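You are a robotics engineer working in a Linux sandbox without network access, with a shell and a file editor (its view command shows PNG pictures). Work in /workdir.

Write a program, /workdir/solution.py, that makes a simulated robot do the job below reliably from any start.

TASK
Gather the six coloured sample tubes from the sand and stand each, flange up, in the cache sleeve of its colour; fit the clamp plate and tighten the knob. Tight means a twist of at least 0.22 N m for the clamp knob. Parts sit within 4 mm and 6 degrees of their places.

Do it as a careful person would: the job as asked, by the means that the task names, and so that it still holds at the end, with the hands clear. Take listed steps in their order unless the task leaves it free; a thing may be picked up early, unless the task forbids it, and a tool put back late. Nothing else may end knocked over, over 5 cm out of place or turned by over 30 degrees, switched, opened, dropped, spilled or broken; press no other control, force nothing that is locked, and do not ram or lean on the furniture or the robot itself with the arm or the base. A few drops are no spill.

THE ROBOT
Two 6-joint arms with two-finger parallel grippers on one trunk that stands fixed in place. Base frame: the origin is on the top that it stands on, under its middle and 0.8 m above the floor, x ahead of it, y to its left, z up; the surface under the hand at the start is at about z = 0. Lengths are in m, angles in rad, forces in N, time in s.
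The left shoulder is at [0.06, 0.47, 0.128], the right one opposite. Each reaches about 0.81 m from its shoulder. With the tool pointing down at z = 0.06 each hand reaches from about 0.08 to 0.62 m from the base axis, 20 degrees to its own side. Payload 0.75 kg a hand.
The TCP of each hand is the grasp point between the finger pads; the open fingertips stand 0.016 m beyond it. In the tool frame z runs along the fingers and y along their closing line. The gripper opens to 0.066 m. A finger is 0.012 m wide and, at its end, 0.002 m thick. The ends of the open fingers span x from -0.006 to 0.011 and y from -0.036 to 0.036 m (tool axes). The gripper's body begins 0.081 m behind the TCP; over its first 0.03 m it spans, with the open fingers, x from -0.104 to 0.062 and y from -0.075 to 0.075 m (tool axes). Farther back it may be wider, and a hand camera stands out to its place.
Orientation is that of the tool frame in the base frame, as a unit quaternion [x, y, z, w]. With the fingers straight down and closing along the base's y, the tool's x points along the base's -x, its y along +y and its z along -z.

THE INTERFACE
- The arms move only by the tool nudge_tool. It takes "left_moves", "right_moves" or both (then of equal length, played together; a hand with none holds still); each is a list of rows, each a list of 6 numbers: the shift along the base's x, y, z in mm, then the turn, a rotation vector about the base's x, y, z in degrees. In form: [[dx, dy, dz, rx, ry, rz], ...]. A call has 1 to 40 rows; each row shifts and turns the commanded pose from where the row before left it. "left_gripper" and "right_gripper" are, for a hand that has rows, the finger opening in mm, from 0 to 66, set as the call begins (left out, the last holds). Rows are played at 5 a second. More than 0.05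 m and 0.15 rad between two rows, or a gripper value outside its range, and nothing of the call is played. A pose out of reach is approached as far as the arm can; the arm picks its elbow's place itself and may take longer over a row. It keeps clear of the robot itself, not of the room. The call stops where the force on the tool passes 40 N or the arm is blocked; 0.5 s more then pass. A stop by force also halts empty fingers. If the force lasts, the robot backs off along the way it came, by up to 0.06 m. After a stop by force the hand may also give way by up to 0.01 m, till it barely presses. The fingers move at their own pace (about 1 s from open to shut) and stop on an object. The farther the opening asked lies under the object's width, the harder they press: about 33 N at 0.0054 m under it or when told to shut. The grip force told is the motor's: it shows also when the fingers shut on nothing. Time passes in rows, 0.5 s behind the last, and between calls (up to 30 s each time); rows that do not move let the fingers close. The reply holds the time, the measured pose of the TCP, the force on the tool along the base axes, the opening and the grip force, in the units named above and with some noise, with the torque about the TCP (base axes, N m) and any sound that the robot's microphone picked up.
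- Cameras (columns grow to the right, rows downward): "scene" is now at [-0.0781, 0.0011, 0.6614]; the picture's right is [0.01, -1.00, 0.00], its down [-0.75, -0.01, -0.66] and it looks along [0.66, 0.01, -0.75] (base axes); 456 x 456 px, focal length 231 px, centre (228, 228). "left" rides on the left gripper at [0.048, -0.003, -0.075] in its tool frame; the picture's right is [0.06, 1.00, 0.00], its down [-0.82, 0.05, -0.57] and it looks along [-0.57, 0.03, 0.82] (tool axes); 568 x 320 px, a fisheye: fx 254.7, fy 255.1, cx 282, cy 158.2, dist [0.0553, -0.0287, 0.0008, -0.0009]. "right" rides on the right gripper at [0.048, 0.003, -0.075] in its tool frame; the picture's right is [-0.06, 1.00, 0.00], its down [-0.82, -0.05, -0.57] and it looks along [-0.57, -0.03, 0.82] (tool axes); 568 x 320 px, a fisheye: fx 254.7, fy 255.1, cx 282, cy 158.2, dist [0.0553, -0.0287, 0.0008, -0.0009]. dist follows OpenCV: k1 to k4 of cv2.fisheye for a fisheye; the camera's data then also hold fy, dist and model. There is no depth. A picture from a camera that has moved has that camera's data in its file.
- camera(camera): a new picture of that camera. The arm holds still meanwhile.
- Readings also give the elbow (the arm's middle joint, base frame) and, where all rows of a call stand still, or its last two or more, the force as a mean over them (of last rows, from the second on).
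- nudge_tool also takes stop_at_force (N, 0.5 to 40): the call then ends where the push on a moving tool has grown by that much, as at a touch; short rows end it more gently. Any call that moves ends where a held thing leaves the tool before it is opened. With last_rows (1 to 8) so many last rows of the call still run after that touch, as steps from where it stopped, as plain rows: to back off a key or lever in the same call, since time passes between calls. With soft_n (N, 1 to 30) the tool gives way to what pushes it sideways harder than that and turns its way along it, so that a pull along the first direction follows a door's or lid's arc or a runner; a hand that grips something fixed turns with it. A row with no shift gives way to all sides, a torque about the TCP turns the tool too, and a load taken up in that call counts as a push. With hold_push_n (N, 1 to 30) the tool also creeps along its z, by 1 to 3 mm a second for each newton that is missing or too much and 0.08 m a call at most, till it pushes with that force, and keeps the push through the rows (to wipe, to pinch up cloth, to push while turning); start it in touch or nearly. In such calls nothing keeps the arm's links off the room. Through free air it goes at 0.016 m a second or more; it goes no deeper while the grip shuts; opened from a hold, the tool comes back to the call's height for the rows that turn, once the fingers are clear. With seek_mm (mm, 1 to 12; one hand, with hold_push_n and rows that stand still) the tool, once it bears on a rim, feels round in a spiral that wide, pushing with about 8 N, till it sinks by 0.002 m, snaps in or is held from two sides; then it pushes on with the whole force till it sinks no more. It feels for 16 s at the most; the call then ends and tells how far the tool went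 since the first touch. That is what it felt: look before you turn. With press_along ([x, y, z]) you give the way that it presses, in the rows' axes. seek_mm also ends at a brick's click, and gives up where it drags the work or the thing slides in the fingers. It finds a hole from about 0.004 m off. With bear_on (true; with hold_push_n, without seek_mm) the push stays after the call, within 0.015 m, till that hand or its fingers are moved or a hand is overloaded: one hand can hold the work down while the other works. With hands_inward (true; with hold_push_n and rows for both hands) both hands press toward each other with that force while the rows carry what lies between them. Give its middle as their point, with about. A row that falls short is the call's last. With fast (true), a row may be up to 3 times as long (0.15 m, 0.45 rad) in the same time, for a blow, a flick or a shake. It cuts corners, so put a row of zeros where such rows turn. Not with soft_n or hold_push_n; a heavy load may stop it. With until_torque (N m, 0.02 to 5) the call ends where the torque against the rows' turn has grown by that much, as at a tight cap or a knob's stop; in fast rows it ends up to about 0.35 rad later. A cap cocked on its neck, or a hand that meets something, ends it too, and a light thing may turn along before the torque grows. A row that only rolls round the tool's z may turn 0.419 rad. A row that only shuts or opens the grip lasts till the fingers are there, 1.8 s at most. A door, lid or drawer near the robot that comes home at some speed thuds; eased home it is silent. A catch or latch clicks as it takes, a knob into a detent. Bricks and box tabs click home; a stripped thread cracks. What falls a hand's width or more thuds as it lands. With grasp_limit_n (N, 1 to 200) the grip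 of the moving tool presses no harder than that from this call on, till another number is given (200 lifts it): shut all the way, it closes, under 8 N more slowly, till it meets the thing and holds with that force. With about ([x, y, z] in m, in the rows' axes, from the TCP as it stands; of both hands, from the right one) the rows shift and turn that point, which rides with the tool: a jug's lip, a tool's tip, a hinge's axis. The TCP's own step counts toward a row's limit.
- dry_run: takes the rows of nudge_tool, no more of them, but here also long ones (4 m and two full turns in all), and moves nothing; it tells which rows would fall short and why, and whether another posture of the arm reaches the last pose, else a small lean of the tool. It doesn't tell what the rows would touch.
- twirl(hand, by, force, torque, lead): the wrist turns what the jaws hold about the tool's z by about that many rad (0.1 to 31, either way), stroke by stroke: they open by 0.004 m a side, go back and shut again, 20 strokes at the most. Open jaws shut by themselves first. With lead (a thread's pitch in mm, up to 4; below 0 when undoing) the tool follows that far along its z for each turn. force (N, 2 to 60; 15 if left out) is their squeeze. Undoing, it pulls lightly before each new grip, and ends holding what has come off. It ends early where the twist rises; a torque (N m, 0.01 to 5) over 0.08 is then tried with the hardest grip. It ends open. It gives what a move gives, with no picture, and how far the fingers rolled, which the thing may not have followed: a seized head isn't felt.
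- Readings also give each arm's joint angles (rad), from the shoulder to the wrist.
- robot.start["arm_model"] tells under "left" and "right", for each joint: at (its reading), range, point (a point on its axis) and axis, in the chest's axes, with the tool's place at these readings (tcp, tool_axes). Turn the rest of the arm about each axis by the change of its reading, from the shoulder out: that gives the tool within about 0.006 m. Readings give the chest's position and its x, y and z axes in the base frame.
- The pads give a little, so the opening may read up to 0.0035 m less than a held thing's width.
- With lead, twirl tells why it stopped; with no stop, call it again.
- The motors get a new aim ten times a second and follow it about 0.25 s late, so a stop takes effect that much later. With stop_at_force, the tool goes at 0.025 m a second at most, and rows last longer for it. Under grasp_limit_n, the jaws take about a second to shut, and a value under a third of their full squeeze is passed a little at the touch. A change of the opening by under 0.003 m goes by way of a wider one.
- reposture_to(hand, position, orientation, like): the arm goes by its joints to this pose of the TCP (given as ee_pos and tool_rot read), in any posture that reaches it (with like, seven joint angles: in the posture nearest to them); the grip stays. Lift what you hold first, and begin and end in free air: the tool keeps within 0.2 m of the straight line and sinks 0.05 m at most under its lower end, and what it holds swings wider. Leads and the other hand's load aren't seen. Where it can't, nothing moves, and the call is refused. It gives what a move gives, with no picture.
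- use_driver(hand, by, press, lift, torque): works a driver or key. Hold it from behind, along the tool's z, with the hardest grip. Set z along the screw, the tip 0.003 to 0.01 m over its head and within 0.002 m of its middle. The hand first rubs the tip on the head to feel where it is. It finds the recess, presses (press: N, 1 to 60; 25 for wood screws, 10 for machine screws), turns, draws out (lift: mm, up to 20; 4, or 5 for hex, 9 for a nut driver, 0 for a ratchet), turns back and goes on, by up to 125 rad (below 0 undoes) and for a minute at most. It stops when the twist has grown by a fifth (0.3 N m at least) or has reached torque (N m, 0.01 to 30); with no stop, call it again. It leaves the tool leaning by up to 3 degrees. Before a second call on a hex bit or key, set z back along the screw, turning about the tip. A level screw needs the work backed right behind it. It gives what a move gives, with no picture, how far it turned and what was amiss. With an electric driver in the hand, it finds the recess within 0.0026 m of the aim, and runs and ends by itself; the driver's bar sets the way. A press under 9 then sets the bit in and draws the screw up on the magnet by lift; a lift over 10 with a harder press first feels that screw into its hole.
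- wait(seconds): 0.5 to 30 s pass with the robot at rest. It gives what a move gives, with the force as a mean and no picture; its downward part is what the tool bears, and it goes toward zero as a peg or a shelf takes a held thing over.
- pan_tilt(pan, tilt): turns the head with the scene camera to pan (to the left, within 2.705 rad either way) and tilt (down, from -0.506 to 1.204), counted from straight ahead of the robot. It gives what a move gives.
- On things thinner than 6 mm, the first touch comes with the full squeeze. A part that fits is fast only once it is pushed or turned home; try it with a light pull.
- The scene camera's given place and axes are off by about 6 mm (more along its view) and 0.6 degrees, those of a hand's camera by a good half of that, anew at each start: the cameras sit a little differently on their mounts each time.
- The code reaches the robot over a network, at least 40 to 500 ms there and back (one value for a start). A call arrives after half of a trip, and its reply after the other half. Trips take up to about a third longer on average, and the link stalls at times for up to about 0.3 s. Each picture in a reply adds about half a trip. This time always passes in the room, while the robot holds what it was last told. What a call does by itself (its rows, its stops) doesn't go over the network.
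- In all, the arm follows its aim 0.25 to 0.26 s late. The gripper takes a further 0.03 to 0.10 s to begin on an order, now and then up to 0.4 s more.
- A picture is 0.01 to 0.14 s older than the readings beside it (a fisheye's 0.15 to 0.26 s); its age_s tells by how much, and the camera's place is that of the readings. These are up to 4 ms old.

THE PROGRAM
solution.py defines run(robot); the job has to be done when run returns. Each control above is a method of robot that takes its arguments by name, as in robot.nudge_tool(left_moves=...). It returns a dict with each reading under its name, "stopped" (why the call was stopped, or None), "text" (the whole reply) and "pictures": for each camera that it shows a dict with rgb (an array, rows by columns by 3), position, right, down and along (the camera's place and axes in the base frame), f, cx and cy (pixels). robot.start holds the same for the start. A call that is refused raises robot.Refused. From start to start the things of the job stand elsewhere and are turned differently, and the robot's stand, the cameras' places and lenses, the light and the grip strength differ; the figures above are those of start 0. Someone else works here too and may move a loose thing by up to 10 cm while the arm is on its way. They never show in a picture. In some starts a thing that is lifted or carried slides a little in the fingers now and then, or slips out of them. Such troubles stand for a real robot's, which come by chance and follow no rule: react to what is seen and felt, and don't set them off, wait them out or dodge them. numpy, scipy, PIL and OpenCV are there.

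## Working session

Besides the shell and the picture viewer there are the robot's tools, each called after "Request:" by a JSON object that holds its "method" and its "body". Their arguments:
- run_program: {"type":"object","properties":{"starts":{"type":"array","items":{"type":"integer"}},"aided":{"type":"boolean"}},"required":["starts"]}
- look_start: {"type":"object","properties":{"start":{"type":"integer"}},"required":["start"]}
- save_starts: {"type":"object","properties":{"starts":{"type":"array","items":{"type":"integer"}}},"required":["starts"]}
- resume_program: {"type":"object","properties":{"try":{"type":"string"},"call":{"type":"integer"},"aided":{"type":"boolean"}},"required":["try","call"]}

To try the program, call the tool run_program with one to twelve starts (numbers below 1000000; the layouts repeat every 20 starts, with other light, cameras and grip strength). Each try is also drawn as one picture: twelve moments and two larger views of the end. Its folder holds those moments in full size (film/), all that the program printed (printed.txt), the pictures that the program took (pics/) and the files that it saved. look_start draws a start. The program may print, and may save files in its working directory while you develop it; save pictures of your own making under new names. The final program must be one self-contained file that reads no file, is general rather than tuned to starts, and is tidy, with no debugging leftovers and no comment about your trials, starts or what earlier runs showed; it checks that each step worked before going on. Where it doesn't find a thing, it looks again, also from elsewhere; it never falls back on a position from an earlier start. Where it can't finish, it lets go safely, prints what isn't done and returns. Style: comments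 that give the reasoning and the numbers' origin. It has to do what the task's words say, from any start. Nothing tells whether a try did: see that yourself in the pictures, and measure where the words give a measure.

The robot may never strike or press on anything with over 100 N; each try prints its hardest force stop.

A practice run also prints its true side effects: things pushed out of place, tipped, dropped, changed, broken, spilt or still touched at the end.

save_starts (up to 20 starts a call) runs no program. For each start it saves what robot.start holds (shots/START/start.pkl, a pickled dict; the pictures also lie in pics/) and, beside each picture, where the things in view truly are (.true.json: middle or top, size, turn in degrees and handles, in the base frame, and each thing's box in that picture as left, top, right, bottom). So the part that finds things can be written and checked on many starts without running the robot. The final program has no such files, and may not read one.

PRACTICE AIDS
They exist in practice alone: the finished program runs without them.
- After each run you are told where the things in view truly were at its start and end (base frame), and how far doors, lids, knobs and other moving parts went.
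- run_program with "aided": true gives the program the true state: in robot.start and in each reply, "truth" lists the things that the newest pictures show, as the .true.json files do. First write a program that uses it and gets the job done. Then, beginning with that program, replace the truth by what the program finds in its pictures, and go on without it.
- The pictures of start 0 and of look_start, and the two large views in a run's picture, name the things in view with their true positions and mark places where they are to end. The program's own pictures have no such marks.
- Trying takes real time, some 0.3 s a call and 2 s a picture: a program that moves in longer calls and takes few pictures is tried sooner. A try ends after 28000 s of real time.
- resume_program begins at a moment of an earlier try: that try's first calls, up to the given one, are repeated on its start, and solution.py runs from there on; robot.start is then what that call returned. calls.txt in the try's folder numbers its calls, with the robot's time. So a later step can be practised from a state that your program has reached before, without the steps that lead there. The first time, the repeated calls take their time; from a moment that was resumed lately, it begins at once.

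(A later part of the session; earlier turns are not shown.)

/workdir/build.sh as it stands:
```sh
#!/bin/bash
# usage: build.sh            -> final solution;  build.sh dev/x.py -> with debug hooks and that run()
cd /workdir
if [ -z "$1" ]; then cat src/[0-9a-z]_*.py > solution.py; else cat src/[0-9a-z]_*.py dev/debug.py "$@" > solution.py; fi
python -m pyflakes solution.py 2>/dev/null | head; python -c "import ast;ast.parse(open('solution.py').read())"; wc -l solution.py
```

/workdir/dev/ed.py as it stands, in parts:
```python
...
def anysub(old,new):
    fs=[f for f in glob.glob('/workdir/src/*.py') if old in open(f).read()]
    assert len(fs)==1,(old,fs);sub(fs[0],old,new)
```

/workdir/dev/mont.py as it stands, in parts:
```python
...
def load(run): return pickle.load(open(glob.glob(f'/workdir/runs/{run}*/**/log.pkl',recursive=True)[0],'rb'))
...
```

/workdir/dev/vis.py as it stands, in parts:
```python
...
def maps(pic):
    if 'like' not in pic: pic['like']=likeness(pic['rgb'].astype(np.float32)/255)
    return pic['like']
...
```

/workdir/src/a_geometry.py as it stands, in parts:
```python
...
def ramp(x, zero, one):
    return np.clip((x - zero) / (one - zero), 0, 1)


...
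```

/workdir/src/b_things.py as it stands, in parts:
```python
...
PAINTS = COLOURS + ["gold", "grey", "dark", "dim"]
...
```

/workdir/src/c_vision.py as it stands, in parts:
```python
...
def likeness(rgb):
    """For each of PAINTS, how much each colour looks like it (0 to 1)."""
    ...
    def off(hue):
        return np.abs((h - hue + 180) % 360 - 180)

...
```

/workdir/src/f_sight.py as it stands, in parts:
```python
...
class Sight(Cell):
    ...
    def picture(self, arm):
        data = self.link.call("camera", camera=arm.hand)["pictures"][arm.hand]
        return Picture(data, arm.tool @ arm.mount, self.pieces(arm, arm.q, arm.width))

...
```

```bash
cd /workdir && cat src/j_clamp.py src/k_job.py; cat dev/x8.py; cat dev/debug.py
```

```text
# ---------------------------------------------------------------- the plate and the knob

# The hand presses down while it turns the knob, or the light cache would slide round on the sand at 0.3 N m.
PRESS = 10 * MM
# The joints' friction puts 0.07 N m of noise on each reading of the twist, and each step onto the seat adds about
# 0.04 N m. So seven readings over STRAINED among the last twelve come only well past the 0.22 N m asked for, at
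# the 0.3 N m where weak jaws begin to slip. Strong jaws stop sooner, at two readings over AMPLE.
STRAINED, AMPLE = 0.17, 0.4


class Clamp(Tubes):
    def __init__(self, robot):
        super().__init__(robot)
        self.twist = None  # what the knob was tightened with, once it is tight

    def sight_post(self, arm):
        """With the plate on: measure the post and the knob, held over the stud or sitting on it, in one picture."""
        picture, held = self.picture(arm), arm.load == "knob"
        camera, plate = picture.camera, self.things["plate"]
        knob = arm.tool @ arm.grip if held else self.things["knob"]

        def place(x):
            post = shift(*x[:3])
            return camera @ pose(turn(x[3:6])), [(KNOB, (knob if held else post @ knob) @ small(x[6:])),
                                                 (PLATE, post @ plate), (CACHE, post @ self.cache)]

        aside = 4 * MM if held else 0.5 * MM
        fit = Fit(picture, place, np.r_[4 * MM, 4 * MM, 1 * MM, [0.3 * DEG] * 3, aside, aside, 4 * MM, 2 * DEG, 2 * DEG, 1e-5],
                  3, (14, 8, 4, 3))
        if min(fit.share[:2]) < FAIR:
            return False
        self.move_cache(shift(*fit.x[:2]) @ self.cache)
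        knob = shift(z=-fit.x[2]) @ fit.bodies[0][1]
        if held:
            arm.grip = in_jaws(inverse(arm.tool) @ knob)
        else:
            self.things["knob"] = self.seat("knob", (inverse(self.cache) @ knob)[2, 3])
        return True

    def fit(self, arm):
        """Lower the hole of the plate or knob in the jaws onto the stud, whose round tip finds it from 1 mm off.

        Sliding about on the tip would drag the light cache along, so after a miss the hand lifts and
        dips again, at spots that fill a growing circle evenly, as a sunflower's seeds do.
        """
        name, yaw = arm.load, self.best_yaw(arm)
        rest = PLACES[name][2] + THREAD * (name == "knob")

        def tool(z, aside=(0, 0, 0)):
            return shift(*aside) @ self.seat(name, z, yaw) @ inverse(arm.grip)

        self.travel(arm, solve(arm.hand, tool(HOVER[name]), 0.1))
        self.watch(arm, arm)
        for k in range(30):
            aside = 0.8 * MM * math.sqrt(max(k - 2, 0)) * heading(k * 137.5 * DEG)
            arm.glide(tool(STUD_TOP + 5 * MM, aside), 0.3)
            self.check_load(arm)
            if name == "knob":
                self.sight_post(arm)
            hole = apply(arm.grip, [(0, 0, 0), (0.01, 0, 0), (0, 0.01, 0)])
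            arm.settle(tool(STUD_TOP + 5 * MM, aside), 0.8 * MM, hole, 3)
            arm.glide(tool(STUD_TOP - 10 * MM, aside), 0.15, free=False)
            # The hand also sinks where the thing gives way in the jaws, so that is measured anew.
            self.watch(arm, arm)
            if self.in_line(arm)[1] < STUD_TOP - 4 * MM:
                arm.glide(tool(rest - 2 * MM), 0.2, free=False)
                self.watch(arm, arm)
                if self.in_line(arm)[1] < rest + 5 * MM:
                    return self.leave(arm, self.seat(name, rest), arm)
        raise Trouble(f"the {name} does not go onto the stud")

    def sweep(self):
        """Arm, hold and the azimuths, clockwise and 5 degrees apart, of the widest stroke round the knob."""
        options, balls = [], self.obstacles()
        for arm, (_, hold) in itertools.product(self.arms, ROUND_HOLDS):
            options += [(arm, hold, list(yaws)) for fine, yaws in itertools.groupby(
                np.arange(180, -180, -5) * DEG, lambda yaw: self.place_merit(arm, "knob", yaw, hold, balls) > 0.7) if fine]
        if not options:
            raise Trouble("no hand can turn the knob")
        return max(options, key=lambda o: len(o[2]))

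    def about_knob(self, yaw):
        return self.things["knob"] @ spin(yaw)

    def knob_gap(self, arm):
        """Look at the knob on the stud: how far it still is over the plate."""
        if not (self.sight_post(arm) or self.sight_post(arm)):
            self.lose("knob", self.things["knob"])
            raise Trouble("the knob is not seen on the stud")
        return (inverse(self.seat("knob")) @ self.things["knob"])[2, 3]

    def stroke(self, arm, hold, yaws, twists, close):
        """Turn the knob through yaws and come back open, adding readings to twists; returns the twist once it is tight.

        While it is not close to its seat and turns freely, seven steps are made at once.
        """
        arm.settle(self.about_knob(yaws[0]) @ hold, 2 * MM, tries=2)
        arm.jaws(0)
        if not self.holds(arm, "knob"):
            raise Trouble("the jaws missed the knob")
        out, back = ([solve(arm.hand, self.about_knob(yaw) @ h, 0.15) for yaw in yaws]
                     for h in (inverse(self.about_knob(yaws[0])) @ arm.tool, hold))
        k, twist, stopped = 0, None, arm.follow(out[:1], 0.25, free=False, press=PRESS)
        while k < len(yaws) - 1 and not (twist or stopped):
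            wary = close or max(twists[-2:]) - np.median(twists) > STRAINED
            steps = out[k + 1:][:1 if wary else 7]
            stopped = arm.follow(steps, 0.25 if wary else 0.7, free=False, press=PRESS)
            k += len(steps)
            twists.append(arm.reading("torque")[2])
            strain = np.sort(twists[-12:]) - np.median(twists)
            if strain[-7] > STRAINED or strain[-2] > AMPLE:
                twist = strain[-3:].mean()
        arm.follow([out[k]], 0.25, free=False)
        arm.jaws(WIDTHS["knob"] + 18 * MM)
        arm.sync()
        arm.follow(back[k::-1])
        return twist

    def tighten(self):
        """Screw the knob down stroke by stroke: 7 mm at 1.25 mm a turn take some 25 of them."""
        arm, hold, yaws = self.sweep()
        self.travel(arm, solve(arm.hand, shift(z=0.035) @ self.about_knob(yaws[0]) @ hold, 0.1), OPEN)
        twists, twist = [0.0] * 12, None
        try:
            arm.glide(self.about_knob(yaws[0]) @ hold, 0.3)
            for _ in range(50):
                over = self.knob_gap(arm)
                if twist:
                    break
                # The picture tells the height to 0.4 mm, and a stroke takes it down by as much.
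                twist = self.stroke(arm, hold, yaws, twists, over < 0.8 * MM)
        finally:
            arm.jaws(OPEN)
            arm.glide(shift(z=0.035) @ arm.tool, 0.3, free=False)
        if not twist or over > 1.5 * MM:
            raise Trouble("the knob does not get down onto the plate")
        self.twist = twist


# ---------------------------------------------------------------- the whole job

# The order to look for things in: a colour that may be mistaken comes after those that it is mistaken for.
SEARCH = ["plate", "yellow", "red", "green", "blue", "purple", "orange", "knob"]
PATIENCE = 20  # steps that may go wrong before the job is given up


class Job(Clamp):
    def survey(self):
        """Calibrate the arms, find all things and plan; after a trouble it goes on where it stopped."""
        if len(self.sightings) < 12:
            self.sightings = []
            self.calibrate()
        overview = self.overview()
        for name in SEARCH:
            if name not in self.things:
                self.locate(name, overview)
        self.beds = [self.things[colour] for colour in COLOURS]
        self.list_ways()

    def count_loads(self):
        """A thing that has left the fingers is lost under where they were."""
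        for arm in self.arms:
            if arm.load and not self.holds(arm, arm.load):
                name, middle = arm.load, apply(arm.tool @ arm.grip, SHAPES[arm.load].middle)
                self.lose(name, self.seat(name) if self.in_line(arm)[0] < 0.02 else resting(name, *middle[:2])[0])
                arm.load = None

    def put_down(self, arm):
        self.lift_clear(arm)
        self.watch(arm, arm)
        self.lay(arm, self.lay_spot(arm.load, [(1, arm, inverse(arm.grip))])[0])

    def take_stock(self):
        """Get the hands empty and know again where everything is."""
        self.count_loads()
        for arm in self.arms:
            if arm.load:
                self.lift_clear(arm)
        if self.follow_cache() > 10 * MM:
            self.list_ways()
        for arm in self.arms:
            if arm.load:
                self.put_down(arm)

    def step(self):
        """Do the next thing that is to be done."""
        missing = [name for name in SEARCH if name not in self.things]
        if missing:
            self.locate(missing[0])
        elif not self.done >= set(COLOURS):
            arm = self.fetch(self.next_tube())
            if arm:
                self.stand(arm)
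        elif "plate" not in self.done or "knob" not in self.done:
            if "plate" not in self.done:
                self.take_stock()  # the plate hides the stud, so the cache's place has to be known beforehand
            arm = self.fetch("knob" if "plate" in self.done else "plate")
            if arm:
                self.fit(arm)
        else:
            self.tighten()

    def work(self):
        troubles, unsure = 0, False
        for _ in range(100):
            if self.twist or troubles > PATIENCE:
                break
            try:
                if not self.ways:
                    self.survey()
                elif unsure:
                    self.take_stock()
                else:
                    self.step()
                unsure = False
            except Trouble as trouble:
                print(f"Looking again, since {trouble}.")
                troubles, unsure = troubles + 1, True

    def let_go(self, arm):
        """Lay the load down, or at least let it down onto what is under it before the jaws open."""
        try:
            self.put_down(arm)
        except Trouble:
            if arm.load:
                T, balls = arm.tool @ arm.grip, self.obstacles()
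                while lowest(arm.load, T) > 4 * MM and gap(moved(T, BALLS[arm.load]), balls) > 4 * MM:
                    T = shift(z=-3 * MM) @ T
                arm.glide(T @ inverse(arm.grip), 0.3, free=False)
                self.release(arm, T)

    def finish(self):
        """Leave the hands empty and clear, and say how the job stands."""
        self.count_loads()
        for arm in sorted(self.arms, key=lambda arm: not arm.load):
            try:
                if arm.load:
                    self.let_go(arm)
                self.park(arm)
            except Trouble as trouble:
                print(f"At the end, {trouble}.")
        left = [f"the {name}{' tube' * (name in COLOURS)} is not in its place" for name in SHAPES if name not in self.done]
        if not self.twist:
            print("Not done:", "; ".join(left + ["the knob is not tight"]) + ".")
        else:
            print(f"Done: the tubes stand in their sleeves, the plate is on, the knob took about {self.twist:.2f} N m.")


def run(robot):
    job = Job(robot)
    try:
        job.work()
    finally:
        job.finish()
# dev only: practise the recoveries by dropping loads and by displacing what the program believes
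FAULT = dict(tube=1 / 170, plate=1 / 70, knob=1 / 70, most=dict(tube=4, plate=1, knob=1), move=0.12, tighten=False)
DROPS = collections.Counter(); RNG = [None]
def rng():
    if RNG[0] is None: RNG[0] = np.random.default_rng(int(abs(JOB[0].head[:3, 3].sum()) * 1e7) + SEED)
    return RNG[0]
SEED = 0
_nudge = Arm.nudge
def nudge(self, rows, opening=None):
    kind = self.load and ('tube' if self.load in COLOURS else self.load)
    if kind and opening is None and len(rows) > 3 and DROPS[kind] < FAULT['most'][kind] and JOB[0].holds(self, self.load):
        k = rng().geometric(FAULT[kind]) + 1
        if k < len(rows):
            r = _nudge(self, rows[:k])
            if r: return r
            DROPS[kind] += 1
            T = self.tool @ self.grip
            P('INJECT drop', self.load, 'middle', mm(apply(T, SHAPES[self.load].middle)).round(), 'in cache', mm((inverse(JOB[0].cache) @ T)[:3, 3]).round(), 'lean', round(lean(T) / DEG))
            _nudge(self, [[0] * 6], 0.05 if kind == 'tube' else self.width + 0.02); _nudge(self, [[0] * 6] * 3); _nudge(self, [[0] * 6], 0)
            self.aim = None
            return 'the thing left the tool'
    return _nudge(self, rows, opening)
Arm.nudge = nudge
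_fetch = Planner.fetch
def fetch(self, name):
    if name in COLOURS and lean(self.things[name]) > 1.4 and rng().random() < FAULT['move']:
        for _ in range(20):
            T = self.things[name]; m = shift(*apply(T, SHAPES[name].middle))
            T = shift(*rng().uniform(0.03, 0.1) * heading(rng().uniform(0, 7))) @ m @ spin(rng().normal(0, 0.3)) @ inverse(m) @ T
            if gap(moved(T, TUBE_BALLS), self.obstacles([name])) > 0.02 and T[0, 3] > 0.15:
                P('INJECT move', name, mm(T[:3, 3] - self.things[name][:3, 3]).round()); self.things[name] = T; break
    return _fetch(self, name)
Planner.fetch = fetch
if not FAULT['tighten']:
    def _t(self): self.twist = 0.01
    Clamp.tighten = _t


# ======== DEV ONLY
import pickle, time as _time, os
np.set_printoptions(precision=4, suppress=True, linewidth=200)
LOG = []; EVENTS = []; NCALL = [0]; JOB = [None]
def P(*a):
    j = JOB[0]
    with open('dbg.txt', 'a') as f: print(f"[{NCALL[0]} {j.link.reply['clock'] if j else 0:.0f}s cpu{_time.process_time():.0f}]", *a, file=f)
def mm(v): return np.round(np.asarray(v) * 1000, 1)
TRUTH = {}
_call = Link.call
def call(self, name, **k):
    NCALL[0] += 1
    r = _call(self, name, **k)
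    for t in r.get('truth') or []: TRUTH[t['name']] = t
    LOG.append((name, k, {a: b for a, b in r.items() if a != 'pictures'}))
    if r.get('stopped'): P('STOPPED', name, r['stopped'], r['text'][:300])
    if 'sound' in r.get('text', '').lower() or 'short' in r.get('text', '').lower(): P('TEXT', [l for l in r['text'].split('\n') if 'sound' in l.lower() or 'short' in l.lower()])
    if name == 'camera': LASTPIC[0] = (NCALL[0], r['pictures'][k['camera']])
    return r
LASTPIC = [None]
Link.call = call
_follow = Arm.follow
def follow(self, path, *a, **k):
    q0 = self.q
    r = _follow(self, path, *a, **k)
    T = tool_at(self.hand, path[-1])
    P(' follow', self.hand, 'to', mm(T[:3, 3]).round(), 'd', ((path[-1] - q0) * 1000).round().astype(int), 'e', ((self.q - path[-1]) * 1000).round().astype(int), 'mm', mm(self.tool[:3, 3] - T[:3, 3]), 'w', mm(self.width), 'F', self.reading('ft_force'), 'M', self.reading('torque'), 'sag', (self.sag*1000).round().astype(int))
    return r
Arm.follow = follow
def state(job):
    return dict(cache=job.cache, things=dict(job.things), head=job.head, extra={k: v for k, v in job.__dict__.items() if k in ('done', 'beds', 'lost', 'eyes', 'turns', 'twist')},
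                sightings=[(job.arms.index(s[0]),) + tuple(s[1:]) for s in job.sightings],
                arms=[{k: v for k, v in a.__dict__.items() if k not in ('link', 'lens')} for a in job.arms])
def restore(job, s):
    job.cache, job.things, job.head = s['cache'], dict(s['things']), s['head']; job.__dict__.update(s['extra'])
    if job.beds and len(job.beds[0]) == 3: job.beds = [lying(*b) for b in job.beds]
    job.sightings = [(job.arms[x[0]],) + tuple(x[1:]) for x in s['sightings']]
    for a, d in zip(job.arms, s['arms']): a.__dict__.update(d)
def checkpoint(job, tag=''):
    pickle.dump(state(job), open(f'state_{NCALL[0]}.pkl', 'wb')); P('checkpoint', NCALL[0], tag)
def _wrap_pic(fn):
    def w(self, *a):
        p = fn(self, *a); n, data = LASTPIC[0]
        pickle.dump(dict(data=data, camera=p.camera, state=state(self), reply={k: v for k, v in self.link.reply.items() if k != 'pictures'}, truth=dict(TRUTH), arm=a[0].hand if a else None), open(f'pic_{n}.pkl', 'wb'))
        p.n = n
        return p
    return w
Sight.picture = _wrap_pic(Sight.picture); Sight.overview = _wrap_pic(Sight.overview)
def truth_err(name, T):
    t = TRUTH.get(name + ' sample tube') or TRUTH.get('clamp ' + name)
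    if not t: return ''
    return f"truth off {mm(apply(T, (t['size'][2] / 2) * UP) - t['centre'])} tilt {t['tilt']} yaw {t['yaw']}"
_sc = Sight.sight_cache
def sight_cache(self, arm, picture, **k):
    r = _sc(self, arm, picture, **k)
    P('sight_cache', arm.hand, r, 'zero', np.degrees(arm.zero).round(2), 'mount', mm((inverse(arm.told_mount) @ arm.mount)[:3, 3]), 'cache', mm(self.cache[:3, 3]), np.degrees(rotvec(self.cache[:3, :3])).round(2))
    if r:
        a, ang, seen, w = self.sightings[-1]; off = inverse(self.cache @ seen) @ arm.tool @ arm.mount
        P('   resid', mm(off[:3, 3]), np.degrees(rotvec(off[:3, :3])).round(2), 'whit', (w @ np.r_[off[:3, 3], rotvec(off[:3, :3])]).round(1))
    return r
Sight.sight_cache = sight_cache
_fit = Fit.__init__
FITS = []
def fit_init(self, *a, **k):
    _fit(self, *a, **k); FITS.append((np.round(self.share, 2).tolist(), np.round(self.found).tolist()))
Fit.__init__ = fit_init
_cf = Sight.find
def find(self, picture, name, *a):
    FITS.clear(); share, T = _cf(self, picture, name, *a)
    P('find', picture.n, name, round(share, 2), 'at', mm(apply(T, SHAPES[name].middle)).round(), 'lean', round(lean(T) / DEG), truth_err(name, T), len(FITS), [(f[0][0], int(f[1][0])) for f in sorted(FITS, reverse=True)[:4]])
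    return share, T
Sight.find = find
_fc = Sight.follow_cache
def follow_cache(self):
    FITS.clear(); r = _fc(self); P('follow_cache', mm(r), FITS); return r
Sight.follow_cache = follow_cache
def save_log(): pickle.dump(LOG, open('log.pkl', 'wb'))
import glob as _glob, traceback
def resumed(robot, cls, run, n, start):
    class R:
        def __getattr__(s, k): return getattr(robot, k)
    r = R(); r.start = pickle.load(open(f'/workdir/shots/{start}/start.pkl', 'rb'))
    j = JOB[0] = cls(r); d = _glob.glob(f'/workdir/runs/{run}*')[0]
    if os.path.exists(f'{d}/state_{n}.pkl'): restore(j, pickle.load(open(f'{d}/state_{n}.pkl', 'rb')))
    else: restore(j, pickle.load(open(f'{d}/pic_{n}.pkl', 'rb'))['state'])
    NCALL[0] = n
    j.link.reply = robot.start
    if 'left_joint angles' not in robot.start: j.link.reply = pickle.load(open(f'{d}/pic_{n}.pkl', 'rb'))['reply']
    return j
_watch = Hands.watch
def watch(self, arm, *a, **k):
    FITS.clear(); g0 = arm.grip; T0 = arm.tool @ g0
    try: return _watch(self, arm, *a, **k)
    finally:
        if arm.load:
            d = arm.grip @ inverse(g0); T = arm.tool @ arm.grip
            P('watch', a[0].hand, arm.load, FITS, 'grip change', mm(d[:3, 3]), np.degrees(rotvec(d[:3, :3])).round(1), 'origin in cache', mm((inverse(self.cache) @ T)[:3, 3]), 'lean', round(lean(T) / DEG, 1), truth_err(arm.load, T))
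Hands.watch = watch
def _trace(cls, name):
    fn = getattr(cls, name)
    def w(self, *a, **k):
        P('>>', name, [getattr(x, 'hand', x) for x in a if isinstance(x, (str, Arm, float, int))])
        return fn(self, *a, **k)
    setattr(cls, name, w)
for _n in ('take', 'release', 'station', 'lay'): _trace(Hands, _n)
_trace(Tubes, 'stand'); _trace(Planner, 'fetch'); _trace(Sight, 'locate')
_jaws = Arm.jaws
def jaws(self, o):
    _jaws(self, o); P(' jaws', self.hand, mm(o), '->', mm(self.width), self.reading('grip_force'))
Arm.jaws = jaws

_leave = Tubes.leave
def leave(self, arm, T, w):
    FITS.clear(); name = arm.load
    try: return _leave(self, arm, T, w)
    finally: P('leave', name, name in self.done, FITS, truth_err(name, T))
Tubes.leave = leave
def _cp(name):
    fn = getattr(Job, name)
    def w(self):
        checkpoint(self, f'{name} done {len(self.done)}'); return fn(self)
    setattr(Job, name, w)
_cp('step'); _cp('take_stock'); _cp('finish')
_Tinit = Trouble.__init__
def _ti(self, *a): _Tinit(self, *a); P('TROUBLE', *a)
Trouble.__init__ = _ti
def tr(name='knob'):
    t = TRUTH.get('clamp ' + name)
    return f"{name} {mm(t['centre'])} tilt {t['tilt']} yaw {t['yaw']}" if t else ''
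_sp = Clamp.sight_post
def sight_post(self, arm):
    FITS.clear(); r = _sp(self, arm)
    K = arm.tool @ arm.grip if arm.load else self.things['knob']
    P('sight_post', r, FITS, 'cache', mm(self.cache[:2, 3]), 'knob', mm((inverse(self.cache) @ K)[:3, 3]), tr(), tr('plate')); return r
Clamp.sight_post = sight_post
_h = Tubes.in_line
def in_line(self, arm):
    r = _h(self, arm); P('in_line', arm.load, mm(r), tr(arm.load)); return r
Tubes.in_line = in_line
for _n in ('fit', 'tighten'): _trace(Clamp, _n)
_st = Clamp.stroke
def stroke(self, arm, hold, yaws, twists, close):
    n = len(twists)
    try: return _st(self, arm, hold, yaws, twists, close)
    finally: P('stroke', arm.hand, round(yaws[0] / DEG), round(yaws[-1] / DEG), close, 'median', np.median(twists).round(2), (np.array(twists[n:]) * 100).round().astype(int).tolist(), tr()); checkpoint(self, 'stroke')
Clamp.stroke = stroke
_run = run
def run(robot):
    global Job
    class J(Job):
        def __init__(s, r): super().__init__(r); JOB[0] = s
    Job0, Job = Job, J
    try: _run(robot)
    finally: save_log(); Job = Job0
```

```bash
cd /workdir/dev && ls; cat v1.py v19.py v20.py v21.py t2.py fake.py ev.sh s.sh m2.py x0.py
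```

```text
a1.py
c1.pkl
c2.pkl
cal.py
col.py
d1.pkl
dbg.py
debug.py
e1.py
e2.py
e3.py
ed.py
ev.sh
exp_base.py
fake.py
geo.py
kin.py
m.py
m2.py
mont.py
s.sh
s1.py
s2.py
t.py
t2.py
t3.py
t4.py
t5.py
t6.py
v1.py
v10.py
v11.py
v12.py
v13.py
v14.py
v15.py
v16.py
v17.py
v18.py
v19.py
v2.py
v20.py
v21.py
v3.py
v4.py
v5.py
v6.py
v7.py
v8.py
v9.py
vis.py
x0.py
x1.py
x2.py
x3.py
x4.py
x5.py
x6.py
x7.py
x8.py
exec(open('fake.py').read())
def loadpic(run,n,cls=None):
    d=pickle.load(open(f'/workdir/runs/{run}/pic_{n}.pkl','rb'));k=int(run.split('start')[1])
    j=(cls or Job)(FR(k if k<20 else 0));s=d['state']
    j.cache,j.things,j.head=s['cache'],dict(s['things']),s['head'];j.__dict__.update(s['extra'])
    for a,x in zip(j.arms,s['arms']): a.__dict__.update(x)
    j.link.reply=d['reply']
    if d['arm']:
        arm=[a for a in j.arms if a.hand==d['arm']][0];o=j.other(arm)
        p=Picture(d['data'],d['camera'],gripper(arm.tool,arm.width)[:2]+gripper(o.tool,o.width))
    else: arm=None;p=Picture(d['data'],d['camera'],[x for a in j.arms for x in gripper(a.tool,a.width)])
    return j,arm,p,d
exec(open('v1.py').read())
import re
def terr(name,T,truth):
    t=truth.get(name+' sample tube') or truth.get('clamp '+name)
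    return (apply(T,t['size'][2]/2*UP)-t['centre'])*1000 if t else np.full(3,np.nan)
name=sys.argv[1]
for run in sys.argv[2:]:
    for l in open(f'/workdir/runs/{run}/dbg.txt'):
        m=re.match(r'\[(\d+) .*find \d+ '+name+r' ([\d.]+) at',l)
        if not m: continue
        j,arm,p,d=loadpic(run,int(m[1]));t0=time.time()
        hint=j.things.get(name,j.lost.get(name,j.cache@STOWED.get(name,np.eye(4))))
        s,T=j.find(p,name,hint);print(run,m[1],m[2],'->',round(s,2),terr(name,T,d['truth']).round(1),round(lean(T)/DEG),round(time.time()-t0,1))
exec(open('v1.py').read())
for run,n in (('023_start0',298),('023_start0',303),('023_start0',313),('023_start0',323),('023_start5',368),('023_start5',372),('023_start5',378)):
    j,arm,p,d=loadpic(run,n);o=j.bodies('plate');C=Cover(p,PLATE,o);t=d['truth']['clamp plate']
    H=[T for T in C.hunt(j.random,j.cache[:3,3],5) if T[2,2]>0];print(run,n,t['centre'],t['tilt'])
    for T in H[:3]:
        f=fit_thing(p,PLATE,T,LEANING,o,(8,5,3,3));f2=fit_thing(p,PLATE,T,LEANING,o,(16,10,6,3,3))
        print('   ',(apply(T,PLATE.middle)*1000).round(),round(lean(T)/DEG),'cover %.3f'%C(T[None])[0],'sees',p.sees(landmarks('plate',T),o).mean(),'share %.2f %.2f'%(f.share[0],f2.share[0]),round(lean(f2.bodies[0][1])/DEG))
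exec(open('v1.py').read())
j,arm,p,d=loadpic('023_start0',303);o=j.bodies('plate');T=[T for T in Cover(p,PLATE,o).hunt(j.random,j.cache[:3,3],5) if T[2,2]>0][0]
T0=fit_thing(p,PLATE,T,LEANING,o).bodies[0][1];ims=[]
for n in (298,313,323):
    j,arm,p,d=loadpic('023_start0',n);o=j.bodies('plate');C=Cover(p,PLATE,o)
    f=fit_thing(p,PLATE,T0,LEANING,o);T=f.bodies[0][1]
    print(n,C(T[None]),C(T[None],j.cache[:3,3]),f.share,lowest('plate',T),p.rgb[tuple(p.pixels(apply(T,(0.04,0,0.004)))[::-1].astype(int))])
    ims+=[(p.rgb*255).astype(np.uint8),cv2.resize(np.repeat((np.clip(C.gain+.4,0,1)*255).astype(np.uint8)[...,None],3,2),(568,320))]
mont(ims,'/workdir/v/a.png',cols=2,sc=.7)
exec(open('fake.py').read())
def az(T): return round(math.atan2(T[1,2],T[0,2])/DEG)
def hook(j):
    def take(arm,name,hold):
        T=j.things[name]@hold
        print('  take',name,arm.hand,'az',az(T),'dip',round(-math.asin(T[2,2])/DEG),np.round(j.grasp_merit(arm,name,j.things[name],hold,j.around(name)),2),end=' ')
        j.things.pop(name);arm.load,arm.grip=name,in_jaws(inverse(hold))
    def lay(arm,spot):
        print('lay',apply(spot,SHAPES[arm.load].middle),'lean',round(lean(spot)/DEG),az(spot),end=' ');j.things[arm.load]=spot;arm.load=None
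    j.take,j.lay=take,lay
def do(j,name):
    t0=time.time();arm=j.fetch(name)
    if arm:
        yaw=j.best_yaw(arm);print('yaw',round(yaw/DEG),round(j.place_merit(arm,name,yaw,inverse(arm.grip),j.obstacles()),2),end=' ');arm.load=None;j.things[name]=j.seat(name);j.done.add(name)
    print('t',round(time.time()-t0,1))
if __name__=='__main__' and len(sys.argv)<2:
  for k in (0,1,2):
    j=world(k,Job);t0=time.time();j.list_ways();print('layout',k,{c:len(w) for c,w in j.ways.items()},time.time()-t0);hook(j)
    while len(j.done)<6: do(j,j.next_tube())
    do(j,'plate');do(j,'knob');a,h,y=j.sweep();print(a.hand,round(-math.asin(h[2,2])/DEG),y[0]/DEG,y[-1]/DEG)
exec(open('/workdir/dev/dbg.py').read())
class FR:
    Refused=ValueError
    def __init__(s,k): s.start=pickle.load(open(f'/workdir/shots/{k}/start.pkl','rb'))
def world(k,cls):
    j=cls(FR(k));tr={t['name']:t for t in json.load(open(f'/workdir/shots/{k}/pics/000_scene.true.json'))['things']}
    p=tr['clamp plate']['centre'];j.cache=shift(p[0],p[1]-.1675)
    for n in STOWED: j.things[n]=j.cache@STOWED[n]
    for c in COLOURS:
        m,yaw=truth_tube(tr[c+' sample tube']);j.things[c]=lying(m[0],m[1],yaw)
    j.beds=[j.things[c] for c in COLOURS]
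    return j
# events: injections, troubles, the last find before each fetch
awk '/INJECT|TROUBLE|>> lay|leave/{print} /\] find/{last=$0; n++} />> fetch/{if (n>2 || lost) print "   ", n, last; n=0; lost=0} />> locate/{lost=1}' /workdir/runs/$1/dbg.txt | sed 's/ cpu[0-9]*//; s/  */ /g; s/truth off/t/; s/\[ /[/g; s/\. / /g; s/\.\]/]/g; s/TROUBLE/!/; s/ [0-9]* \[(.*//; s/ [0-9]*s\]/]/; s/ True.*//; s/: the thing left the tool//' | cut -c1-${2:-120} | awk '{k=$0; sub(/^ *[0-9]* *\[[0-9]*\] (find [0-9]*)?/,"",k); print}' 
sed 's/grip change/gc/; s/origin in cache/o/; s/truth off/t/; s/ cpu[0-9]*//; s/  */ /g; s/ d \[[^]]*\] e \[[^]]*\]//; s/ sag .*//' /workdir/runs/$1*/dbg.txt | cut -c1-${2:-200}
from mont import *
import re
fs=sorted(glob.glob(f'/workdir/runs/{sys.argv[1]}*/pic_*.pkl'),key=lambda f:int(re.findall(r'pic_(\d+)',f)[0]))
num=lambda f:int(re.findall(r'pic_(\d+)',f)[0])
if len(sys.argv)>3: fs=[f for f in fs if num(f) in set(map(int,sys.argv[3].split(',')))] if ',' in sys.argv[3] else [f for f in fs if int(sys.argv[3].split('-')[0])<=num(f)<=int(sys.argv[3].split('-')[1])]
D=[pickle.load(open(f,'rb')) for f in fs]
sc=float(sys.argv[2]) if len(sys.argv)>2 else 1
mont([d['data']['rgb'][::-1,::-1] if d['arm'] else d['data']['rgb'][100:420] for d in D],'/workdir/v/a.png',cols=max(1,int(3.01/sc)),sc=sc,labels=[(num(f),d['arm']) for f,d in zip(fs,D)])
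```

View /workdir/start0/pics/000_scene.png

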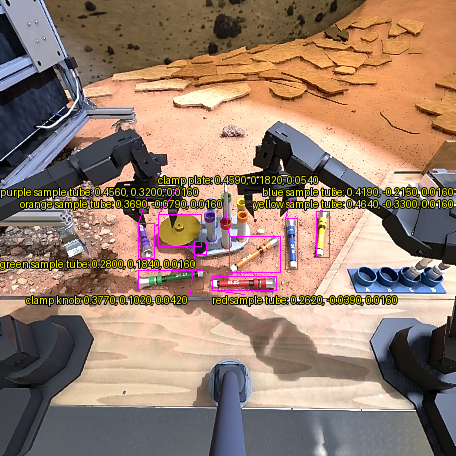

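```bash
cd /workdir/dev && cat dbg.py ed.py mont.py; ls ../runs; cp -r ../src ../src_bak_023; cd .. && ./build.sh && cd dev && python v21.py
```

```text
import sys,pickle,glob,json,time
sys.path.insert(0,'/workdir/dev')
from mont import *
for _f in sorted(glob.glob('/workdir/src/[a-y]_*.py')): exec(compile(open(_f).read(),_f,'exec'))
np.set_printoptions(precision=4,suppress=True,linewidth=200)
def overlay(pic,bodies,sc=3,count=None,flip=True,crop=True):
    im=cv2.resize((pic.rgb*255).astype(np.uint8),None,fx=sc,fy=sc,interpolation=cv2.INTER_CUBIC);U=[]
    for i in range(count or len(bodies)):
        E=Edges(pic,bodies,i,3);w=E.match(np.zeros(len(E.uv)),.8)[1]/E.weight;U.append(E.uv)
        for u,ww in zip(E.uv,w): cv2.circle(im,tuple(np.round((u+.5)*sc-.5).astype(int).tolist()),1,(0,255,255) if ww>.5 else (255,0,255),-1)
    U=np.vstack(U)
    if crop and len(U):
        a=np.maximum((U.min(0)-20)*sc,0).astype(int);b=((U.max(0)+20)*sc).astype(int);im=im[a[1]:b[1],a[0]:b[0]]
    return im[::-1,::-1] if flip and pic.lens.bend is not None else im
def truth_tube(t):
    a=math.radians(t['yaw']-90);b=math.radians(t['tilt'])
    return np.array(t['centre']),a
import glob
def sub(path, old, new, count=1):
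    path = path if path.startswith('/') else '/workdir/' + path
    s = open(path).read()
    assert old in s, (path, old)
    open(path, 'w').write(s.replace(old, new, count))
def anysub(old,new):
    fs=[f for f in glob.glob('/workdir/src/*.py') if old in open(f).read()]
    assert len(fs)==1,(old,fs);sub(fs[0],old,new)
import sys,pickle,glob,numpy as np
from PIL import Image,ImageDraw
def mont(ims,out,cols=3,sc=1,labels=None):
    w=max(i.shape[1] for i in ims);h=max(i.shape[0] for i in ims);w,h=int(w*sc),int(h*sc)
    W=Image.new('RGB',(cols*w,-(-len(ims)//cols)*h))
    for k,i in enumerate(ims):
        im=Image.fromarray(np.ascontiguousarray(i)).resize((int(i.shape[1]*sc),int(i.shape[0]*sc)),Image.BICUBIC)
        if labels: ImageDraw.Draw(im).text((3,3),str(labels[k]),fill=(0,255,255))
        W.paste(im,((k%cols)*w,(k//cols)*h))
    W.save(out)
def load(run): return pickle.load(open(glob.glob(f'/workdir/runs/{run}*/**/log.pkl',recursive=True)[0],'rb'))
def pics(L): return [(i,c,p) for i,(n,k,d) in enumerate(L) for c,p in d.get('pictures',{}).items()]
002_start1
003_start6
004_start6
005_start6
006_start6
007_start6
008_start6
009_start6
010_start6
011_start6
012_start7
012_start8
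013_start10
013_start11
013_start3
013_start4
014_start3
015_start3
016_start3
017_start3
018_start3
019_start3
020_start3
021_start3
022_start10
022_start4
022_start6
023_start0
023_start1
023_start12
023_start2
023_start3
023_start5
023_start7
023_start9
1958 solution.py
298 [0.0014] [-0.033] [np.float64(0.5316557466958614)] -0.0015954047202196737 [0.8588 0.8667 0.8196]
313 [-0.0686] [-0.1069] [np.float64(0.33843369378297505)] 0.00011721845018862129 [0.8667 0.8706 0.8275]
323 [0.0193] [0.0027] [np.float64(0.7099769051864037)] -0.003327181580036776 [0.8902 0.8941 0.6824]
```

View /workdir/v/a.png

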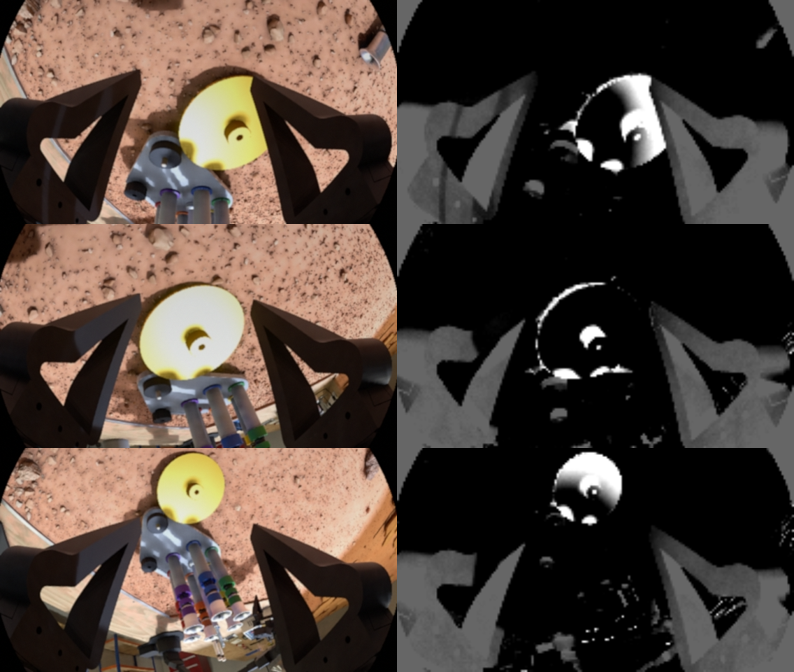

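```bash
cd /workdir/dev && cat > v22.py <<'E'
exec(open('dbg.py').read())
import re
for run in sorted(glob.glob('/workdir/runs/02[23]*')):
    for hand in ('left','right'):
        W=[]
        for f in glob.glob(run+'/pic_*.pkl'):
            d=pickle.load(open(f,'rb'))
            if d['arm']==hand: W.append(np.percentile(d['data']['rgb'].reshape(-1,3),99.9,axis=0)/255)
        W=np.array(W);print(run[-11:],hand,len(W),np.percentile(W,10,axis=0).round(2),np.percentile(W,50,axis=0).round(2),W.max(0).round(2))
E
python v22.py
```

```text
022_start10 left 51 [0.95 0.88 0.87] [1.   0.97 0.97] [1. 1. 1.]
022_start10 right 60 [0.93 0.91 0.94] [0.98 0.96 0.99] [1. 1. 1.]
/022_start4 left 43 [1.   0.94 0.92] [1.   1.   0.98] [1. 1. 1.]
/022_start4 right 53 [0.93 0.89 0.89] [0.98 0.93 0.94] [1. 1. 1.]
/022_start6 left 73 [0.97 0.93 0.94] [1. 1. 1.] [1. 1. 1.]
/022_start6 right 36 [1. 1. 1.] [1. 1. 1.] [1. 1. 1.]
/023_start0 left 78 [0.85 0.79 0.8 ] [0.91 0.87 0.86] [1. 1. 1.]
/023_start0 right 53 [0.96 0.91 0.92] [1.   0.94 0.96] [1. 1. 1.]
/023_start1 left 66 [1. 1. 1.] [1. 1. 1.] [1. 1. 1.]
/023_start1 right 58 [0.97 0.92 0.94] [1.   0.98 1.  ] [1. 1. 1.]
023_start12 left 58 [0.92 0.86 0.78] [0.98 0.92 0.89] [1. 1. 1.]
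023_start12 right 44 [0.95 0.95 0.97] [1. 1. 1.] [1. 1. 1.]
/023_start2 left 65 [1.   0.96 1.  ] [1. 1. 1.] [1. 1. 1.]
/023_start2 right 60 [0.94 0.84 0.92] [1.   0.94 0.99] [1. 1. 1.]
/023_start3 left 50 [0.98 0.95 0.97] [1. 1. 1.] [1. 1. 1.]
/023_start3 right 60 [0.84 0.81 0.81] [0.89 0.86 0.87] [1. 1. 1.]
/023_start5 left 65 [1. 1. 1.] [1. 1. 1.] [1. 1. 1.]
/023_start5 right 73 [0.96 0.89 0.93] [1.   0.96 0.99] [1. 1. 1.]
/023_start7 left 47 [0.97 0.92 0.94] [1.   0.99 1.  ] [1. 1. 1.]
/023_start7 right 57 [0.93 0.95 1.  ] [1. 1. 1.] [1. 1. 1.]
/023_start9 left 63 [0.94 0.89 0.91] [0.98 0.97 0.98] [1. 1. 1.]
/023_start9 right 51 [0.99 0.95 0.97] [1. 1. 1.] [1. 1. 1.]
```

```bash
cd /workdir/dev && python - <<'E'
from ed import *
anysub('''def likeness(rgb):
    """For each of PAINTS, how much each colour looks like it (0 to 1)."""''','''def likeness(rgb, white):
    """For each of PAINTS, how much each colour looks like it (0 to 1); white is the level at which green clips."""''')
anysub('''    gold = np.max([maps[-1], ramp(off(38), 16, 10) * ramp(s, 0.65, 0.8) * ramp(v, 0.1, 0.22), ramp(rgb[..., 1], 0.93, 0.98)], 0)
''','''    mirrored = ramp(off(38), 16, 10) * ramp(s, 0.65, 0.8) * ramp(v, 0.1, 0.22)
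    gold = np.max([maps[-1], mirrored, ramp(rgb[..., 1] / white, 0.93, 0.98)], 0)
''')
anysub('''        self.like = likeness(self.rgb)
''','''        self.white = max(np.percentile(self.rgb[..., 1], 99.5), 0.8)  # the exposure dims a picture after it has clipped
        self.like = likeness(self.rgb, self.white)
''')
anysub('likeness(profile), np','likeness(profile, picture.white), np')
E
python v21.py; python v20.py; for r in 023_start2 023_start9; do echo == $r; bash ev.sh $r 130 | grep -n -i knob | head -40; done
```

```text
298 [0.0892] [0.0548] [np.float64(0.6256151197615906)] -0.001466259219255625 [0.8588 0.8275 0.4157]
313 [0.0938] [0.0562] [np.float64(0.5326226320417967)] -0.0035047807969878306 [0.8471 0.851  0.8471]
323 [0.0624] [0.0458] [np.float64(0.806357043617095)] -0.0033024665924149196 [0.8863 0.8902 0.4941]
023_start0 298 [0.557, 0.195, 0.026] 12
    [556. 202.  36.] 9 cover 0.105 sees 0.625 share 0.63 0.62 12
    [547. 188.  20.] 12 cover 0.102 sees 0.625 share 0.46 0.42 19
    [542. 174.  20.] 1 cover 0.093 sees 0.75 share 0.50 0.49 8
023_start0 303 [0.557, 0.195, 0.026] 12
    [554. 195.  23.] 13 cover 0.123 sees 1.0 share 0.74 0.73 12
    [536. 208.  40.] 17 cover 0.122 sees 0.625 share 0.46 0.72 12
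023_start0 313 [0.557, 0.195, 0.026] 12
    [543. 187.  25.] 6 cover 0.100 sees 1.0 share 0.48 0.53 14
    [543. 182.  10.] 10 cover 0.077 sees 1.0 share 0.47 0.53 14
023_start0 323 [0.557, 0.195, 0.026] 12
    [553. 198.  16.] 9 cover 0.057 sees 1.0 share 0.81 0.81 13
    [552. 200.  41.] 8 cover 0.067 sees 1.0 share 0.82 0.82 13
    [557. 204.  47.] 25 cover 0.066 sees 1.0 share 0.81 0.81 13
023_start5 368 [0.456, 0.193, 0.04] 25
    [455. 191.  44.] 18 cover 0.190 sees 1.0 share 0.80 0.80 25
    [460. 188.  33.] 32 cover 0.148 sees 1.0 share 0.79 0.79 25
    [462. 195.  56.] 25 cover 0.176 sees 1.0 share 0.80 0.80 25
023_start5 372 [0.456, 0.193, 0.04] 25
    [454. 198.  40.] 27 cover 0.210 sees 0.875 share 0.81 0.81 25
    [454. 191.  37.] 17 cover 0.202 sees 0.75 share 0.82 0.82 25
023_start5 378 [0.456, 0.193, 0.04] 25
    [446. 190.  47.] 30 cover -0.001 sees 1.0 share 0.25 0.49 25
    [443. 189.  46.] 27 cover 0.002 sees 1.0 share 0.18 0.23 33
    [1385.  141.   69.] 10 cover 0.001 sees 0.0 share 0.00 0.00 10
== 023_start2
1: 10 [53] find 53 knob 0.69 at [378 50 41] lean 1 t [1.5 -1.9 -1.3] tilt 0 yaw -90.0
14:[246] INJECT drop knob middle [382 51 97] in cache [-79 88 84] lean 1
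15:[249] ! the knob slipped out of the fingers
16: 8 [270] find 270 knob 0.56 at [328 506 20] lean 90 t [-49.4 454.2 -22.3] tilt 0 yaw -90.0
17:[270] ! no hand can take the knob
18: 1 [277] find 277 knob 0.55 at [339 512 20] lean 90 t [-37.7 460.3 -22 ] tilt 0 yaw -90.0
19:[277] ! no hand can take the knob
20: 1 [284] find 284 knob 0.62 at [341 515 20] lean 90 t [-36.4 463.4 -21.8] tilt 0 yaw -90.0
21:[284] ! no hand can take the knob
22: 1 [291] find 291 knob 0.59 at [347 519 20] lean 90 t [-30.2 467.3 -21.8] tilt 0 yaw -90.0
23:[291] ! no hand can take the knob
24: 1 [297] find 297 knob 0.59 at [346 508 20] lean 90 t [-31.1 456.1 -21.8] tilt 0 yaw -90.0
25:[297] ! no hand can take the knob
26: 1 [304] find 304 knob 0.63 at [337 506 20] lean 90 t [-39.6 454 -22.2] tilt 0 yaw -90.0
27:[304] ! no hand can take the knob
28: 1 [310] find 310 knob 0.58 at [333 502 20] lean 90 t [-43.9 449.8 -22.4] tilt 0 yaw -90.0
29:[310] ! no hand can take the knob
30: 2 [319] find 319 knob 0.69 at [338 521 20] lean 90 t [-39.2 469 -21.8] tilt 0 yaw -90.0
31:[319] ! no hand can take the knob
32: 1 [326] find 326 knob 0.59 at [345 515 20] lean 90 t [-32.1 463.3 -21.9] tilt 0 yaw -90.0
33:[326] ! no hand can take the knob
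34: 1 [333] find 333 knob 0.57 at [334 494 20] lean 90 t [-43.2 442.4 -21.8] tilt 0 yaw -90.0
35:[333] ! no hand can take the knob
36: 1 [339] find 339 knob 0.61 at [333 496 20] lean 90 t [-44.4 444.5 -21.7] tilt 0 yaw -90.0
37:[339] ! no hand can take the knob
38: 1 [346] find 346 knob 0.6 at [338 501 20] lean 90 t [-39.5 449.1 -21.8] tilt 0 yaw -90.0
39:[346] ! no hand can take the knob
40: 3 [356] find 356 knob 0.56 at [339 498 23] lean 92 t [-38 445.7 -18.7] tilt 0 yaw -90.0
41:[356] ! no hand can take the knob
42: 10 [383] find 383 knob 0.65 at [379 50 42] lean 0 t [1.6 -2.1 -0.2] tilt 0 yaw -90.0
43:[408] leave knob
== 023_start9
2: 8 [50] find 50 knob 0.7 at [331 51 41] lean 0 t [4.4 -1.2 -0.8] tilt 0 yaw -90.0
20:[290] INJECT drop knob middle [411 -32 282] in cache [-3 3 270] lean 9
21:[293] ! the knob slipped out of the fingers
22: 4 [302] find 302 knob 0.67 at [382 16 239] lean 180 t [3.5 -1.5 -1.6] tilt 180 yaw 156.0
23:[304] ! no room to grasp the knob
24:[310] ! no hand can take the knob
25: 1 [316] find 316 knob 0.7 at [385 16 238] lean 180 t [7.1 -1.3 -3.4] tilt 180 yaw 156.0
26:[316] ! no hand can take the knob
27: 1 [323] find 323 knob 0.67 at [380 16 236] lean 0 t [2.1 -1.5 -4.7] tilt 180 yaw 156.0
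28:[325] ! the knob is not where it was
29: 2 [333] find 333 knob 0.62 at [383 15 239] lean 180 t [5.1 -1.6 -2.1] tilt 180 yaw 156.0
30:[335] ! no room to grasp the knob
31:[344] ! the knob is not where it was
32:[351] ! the knob is not where it was
33: 4 [362] find 362 knob 0.56 at [269 489 20] lean 90 t [-109.4 471.8 -220.9] tilt 180 yaw 156.0
35:[371] ! the knob is not where it was
```

```bash
cd /workdir/dev && grep -n "STOPPED" ../runs/023_start9/dbg.txt | cut -c1-200 | head; bash s.sh 023_start9 220 | awk -F'[][ ]' '$2>=358 && $2<=385' | head -60; python m2.py 023_start9 0.6 358-385
```

```text
484:[363 1395s cpu453] STOPPED nudge_tool stopped in row 16 (left hand): the force on the tool passed its limit at 47 N (the readings are from after the stop); the commanded pose is now the measured o
[358 1356s] find 358 knob 0.51 at [271. 485. 20.] lean 90 t [-106.6 468.4 -220.8] tilt 180 yaw 156.0 47 [(0.51, 85), (0.51, 84), (0.46, 86), (0.46, 71)]
[359 1374s] follow left to [214. 374. 93.] mm [ 2. -1.1 0.5] w 65.5 F [-0.7 0.9 -3.4] M [-0.08 -0.04 -0.03]
[360 1374s] find 360 knob 0.47 at [273. 486. 20.] lean 90 t [-105. 468.9 -220.9] tilt 180 yaw 156.0 47 [(0.49, 69), (0.47, 66), (0.46, 78), (0.45, 71)]
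[361 1385s] follow left to [110. 412. 164.] mm [ 2.9 -2.1 1.2] w 65.5 F [0.7 0.6 0. ] M [ 0.07 0.1 -0.04]
[362 1385s] find 362 knob 0.56 at [269. 489. 20.] lean 90 t [-109.4 471.8 -220.9] tilt 180 yaw 156.0 47 [(0.56, 52), (0.55, 68), (0.54, 54), (0.52, 57)]
[362 1385s] checkpoint 362 step done 7
[362 1385s] >> fetch ['knob']
[362 1385s] >> take ['left', 'knob']
[363 1395s] STOPPED nudge_tool stopped in row 16 (left hand): the force on the tool passed its limit at 47 N (the readings are from after the stop); the commanded pose is now the measured one clock: 1395.1
[363 1395s] follow left to [274. 433. 67.] mm [-35.9 -28.4 38.7] w 65.0 F [-2.4 -2. 3. ] M [ 0.02 -0.24 -0.15]
[363 1395s] TROUBLE the left arm did not get there: stopped in row 16 (left hand): the force on the tool passed its limit at 47 N (the readings are from after the stop); the commanded pose is now the measured one
[363 1395s] checkpoint 363 take_stock done 7
[365 1400s] follow left to [250. 330. 300.] mm [-3.8 0.4 -5. ] w 62.3 F [-0.8 1.8 -3.2] M [-0.02 0.05 -0.08]
[366 1406s] follow right to [ 250. -330. 300.] mm [-2.4 -0.8 3.1] w 65.9 F [-0.2 -1.2 0.2] M [0.01 0.13 0.1 ]
[368 1415s] follow left to [405. 155. 195.] mm [ 0.6 2.8 -4.6] w 66.2 F [-0.4 1.2 -1.2] M [-0.06 -0.06 -0.05]
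[369 1415s] follow_cache 0.0 [([0.68], [31.0]), ([0.69], [31.0]), ([0.65], [263.0])]
[369 1415s] checkpoint 369 step done 7
[369 1415s] >> fetch ['knob']
[369 1415s] >> take ['left', 'knob']
[370 1421s] follow left to [274. 437. 71.] mm [ 11.9 -25. -3.7] w 66.2 F [ 15.4 -19.9 -9.4] M [-0.47 0.21 -0.92]
[371 1421s] find 371 knob 0.45 at [264. 491. 20.] lean 90 t [-114.4 473.8 -220.8] tilt 180 yaw 156.0 47 [(0.45, 60), (0.42, 50), (0.38, 42), (0.37, 60)]
[371 1421s] TROUBLE the knob is not where it was
[372 1431s] follow left to [274. 437. 71.] mm [ 11.8 -24.5 -0.8] w 66.3 F [ 17.4 -24.5 -11.3] M [-0.47 0.26 -1.18]
[372 1431s] checkpoint 372 take_stock done 7
[373 1435s] follow left to [250. 330. 300.] mm [-4.1 6.5 -1.4] w 66.2 F [-0.8 0.2 -1.4] M [-0.01 0.13 0.06]
[375 1442s] follow right to [ 372. -238. 170.] mm [ 0.1 0.3 -1.8] w 65.9 F [-1.5 0.4 -1.1] M [ 0.06 -0.07 -0.08]
[376 1442s] follow_cache 0.0 [([0.68], [31.0]), ([0.69], [31.0]), ([0.71], [260.0])]
[376 1442s] checkpoint 376 step done 7
[376 1442s] >> locate ['knob']
[377 1450s] follow left to [337. 378. 201.] mm [-0.8 0.7 -3. ] w 66.2 F [ 0. -0.4 -2. ] M [ 0. -0.14 -0.07]
[378 1450s] find 378 knob 0.44 at [301. 530. 12.] lean 180 t [ -77.4 513.5 -229.1] tilt 180 yaw 156.0 47 [(0.48, 29), (0.44, 51), (0.44, 28), (0.43, 54)]
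[379 1460s] follow left to [301. 362. 150.] mm [0.9 1.1 1.6] w 66.2 F [ 0.2 0.7 -0.8] M [-0.01 -0.09 -0.04]
[380 1460s] find 380 knob 0.43 at [279. 541. 20.] lean 90 t [ -98.7 523.6 -221. ] tilt 180 yaw 156.0 47 [(0.43, 59), (0.43, 57), (0.43, 56), (0.43, 53)]
[381 1475s] follow left to [250. 330. 300.] mm [-1.8 0.8 0. ] w 66.2 F [-1.3 0.2 0. ] M [-0.03 0.12 0.1 ]
[382 1479s] follow right to [ 250. -330. 300.] mm [-0.5 -0.4 1.3] w 65.9 F [-0.4 -0.7 -0.6] M [ 0.02 -0.1 0.09]
[384 1485s] TEXT ["right hand out of reach, approached as far as the arm can: row 13 (row 13: the arm would meet the robot's body; short by 0.011 m and 0.052 rad)"]
[384 1485s] follow right to [ 113. -421. 105.] mm [15.3 15.1 18.9] w 65.9 F [1.1 2.3 2.5] M [-0.04 0.07 -0.09]
[384 1485s] TROUBLE the right arm did not get there: None
[384 1485s] checkpoint 384 take_stock done 7
[385 1485s] TROUBLE reposture_to was refused: it found no way there; nothing moved
[385 1485s] checkpoint 385 take_stock done 7
```

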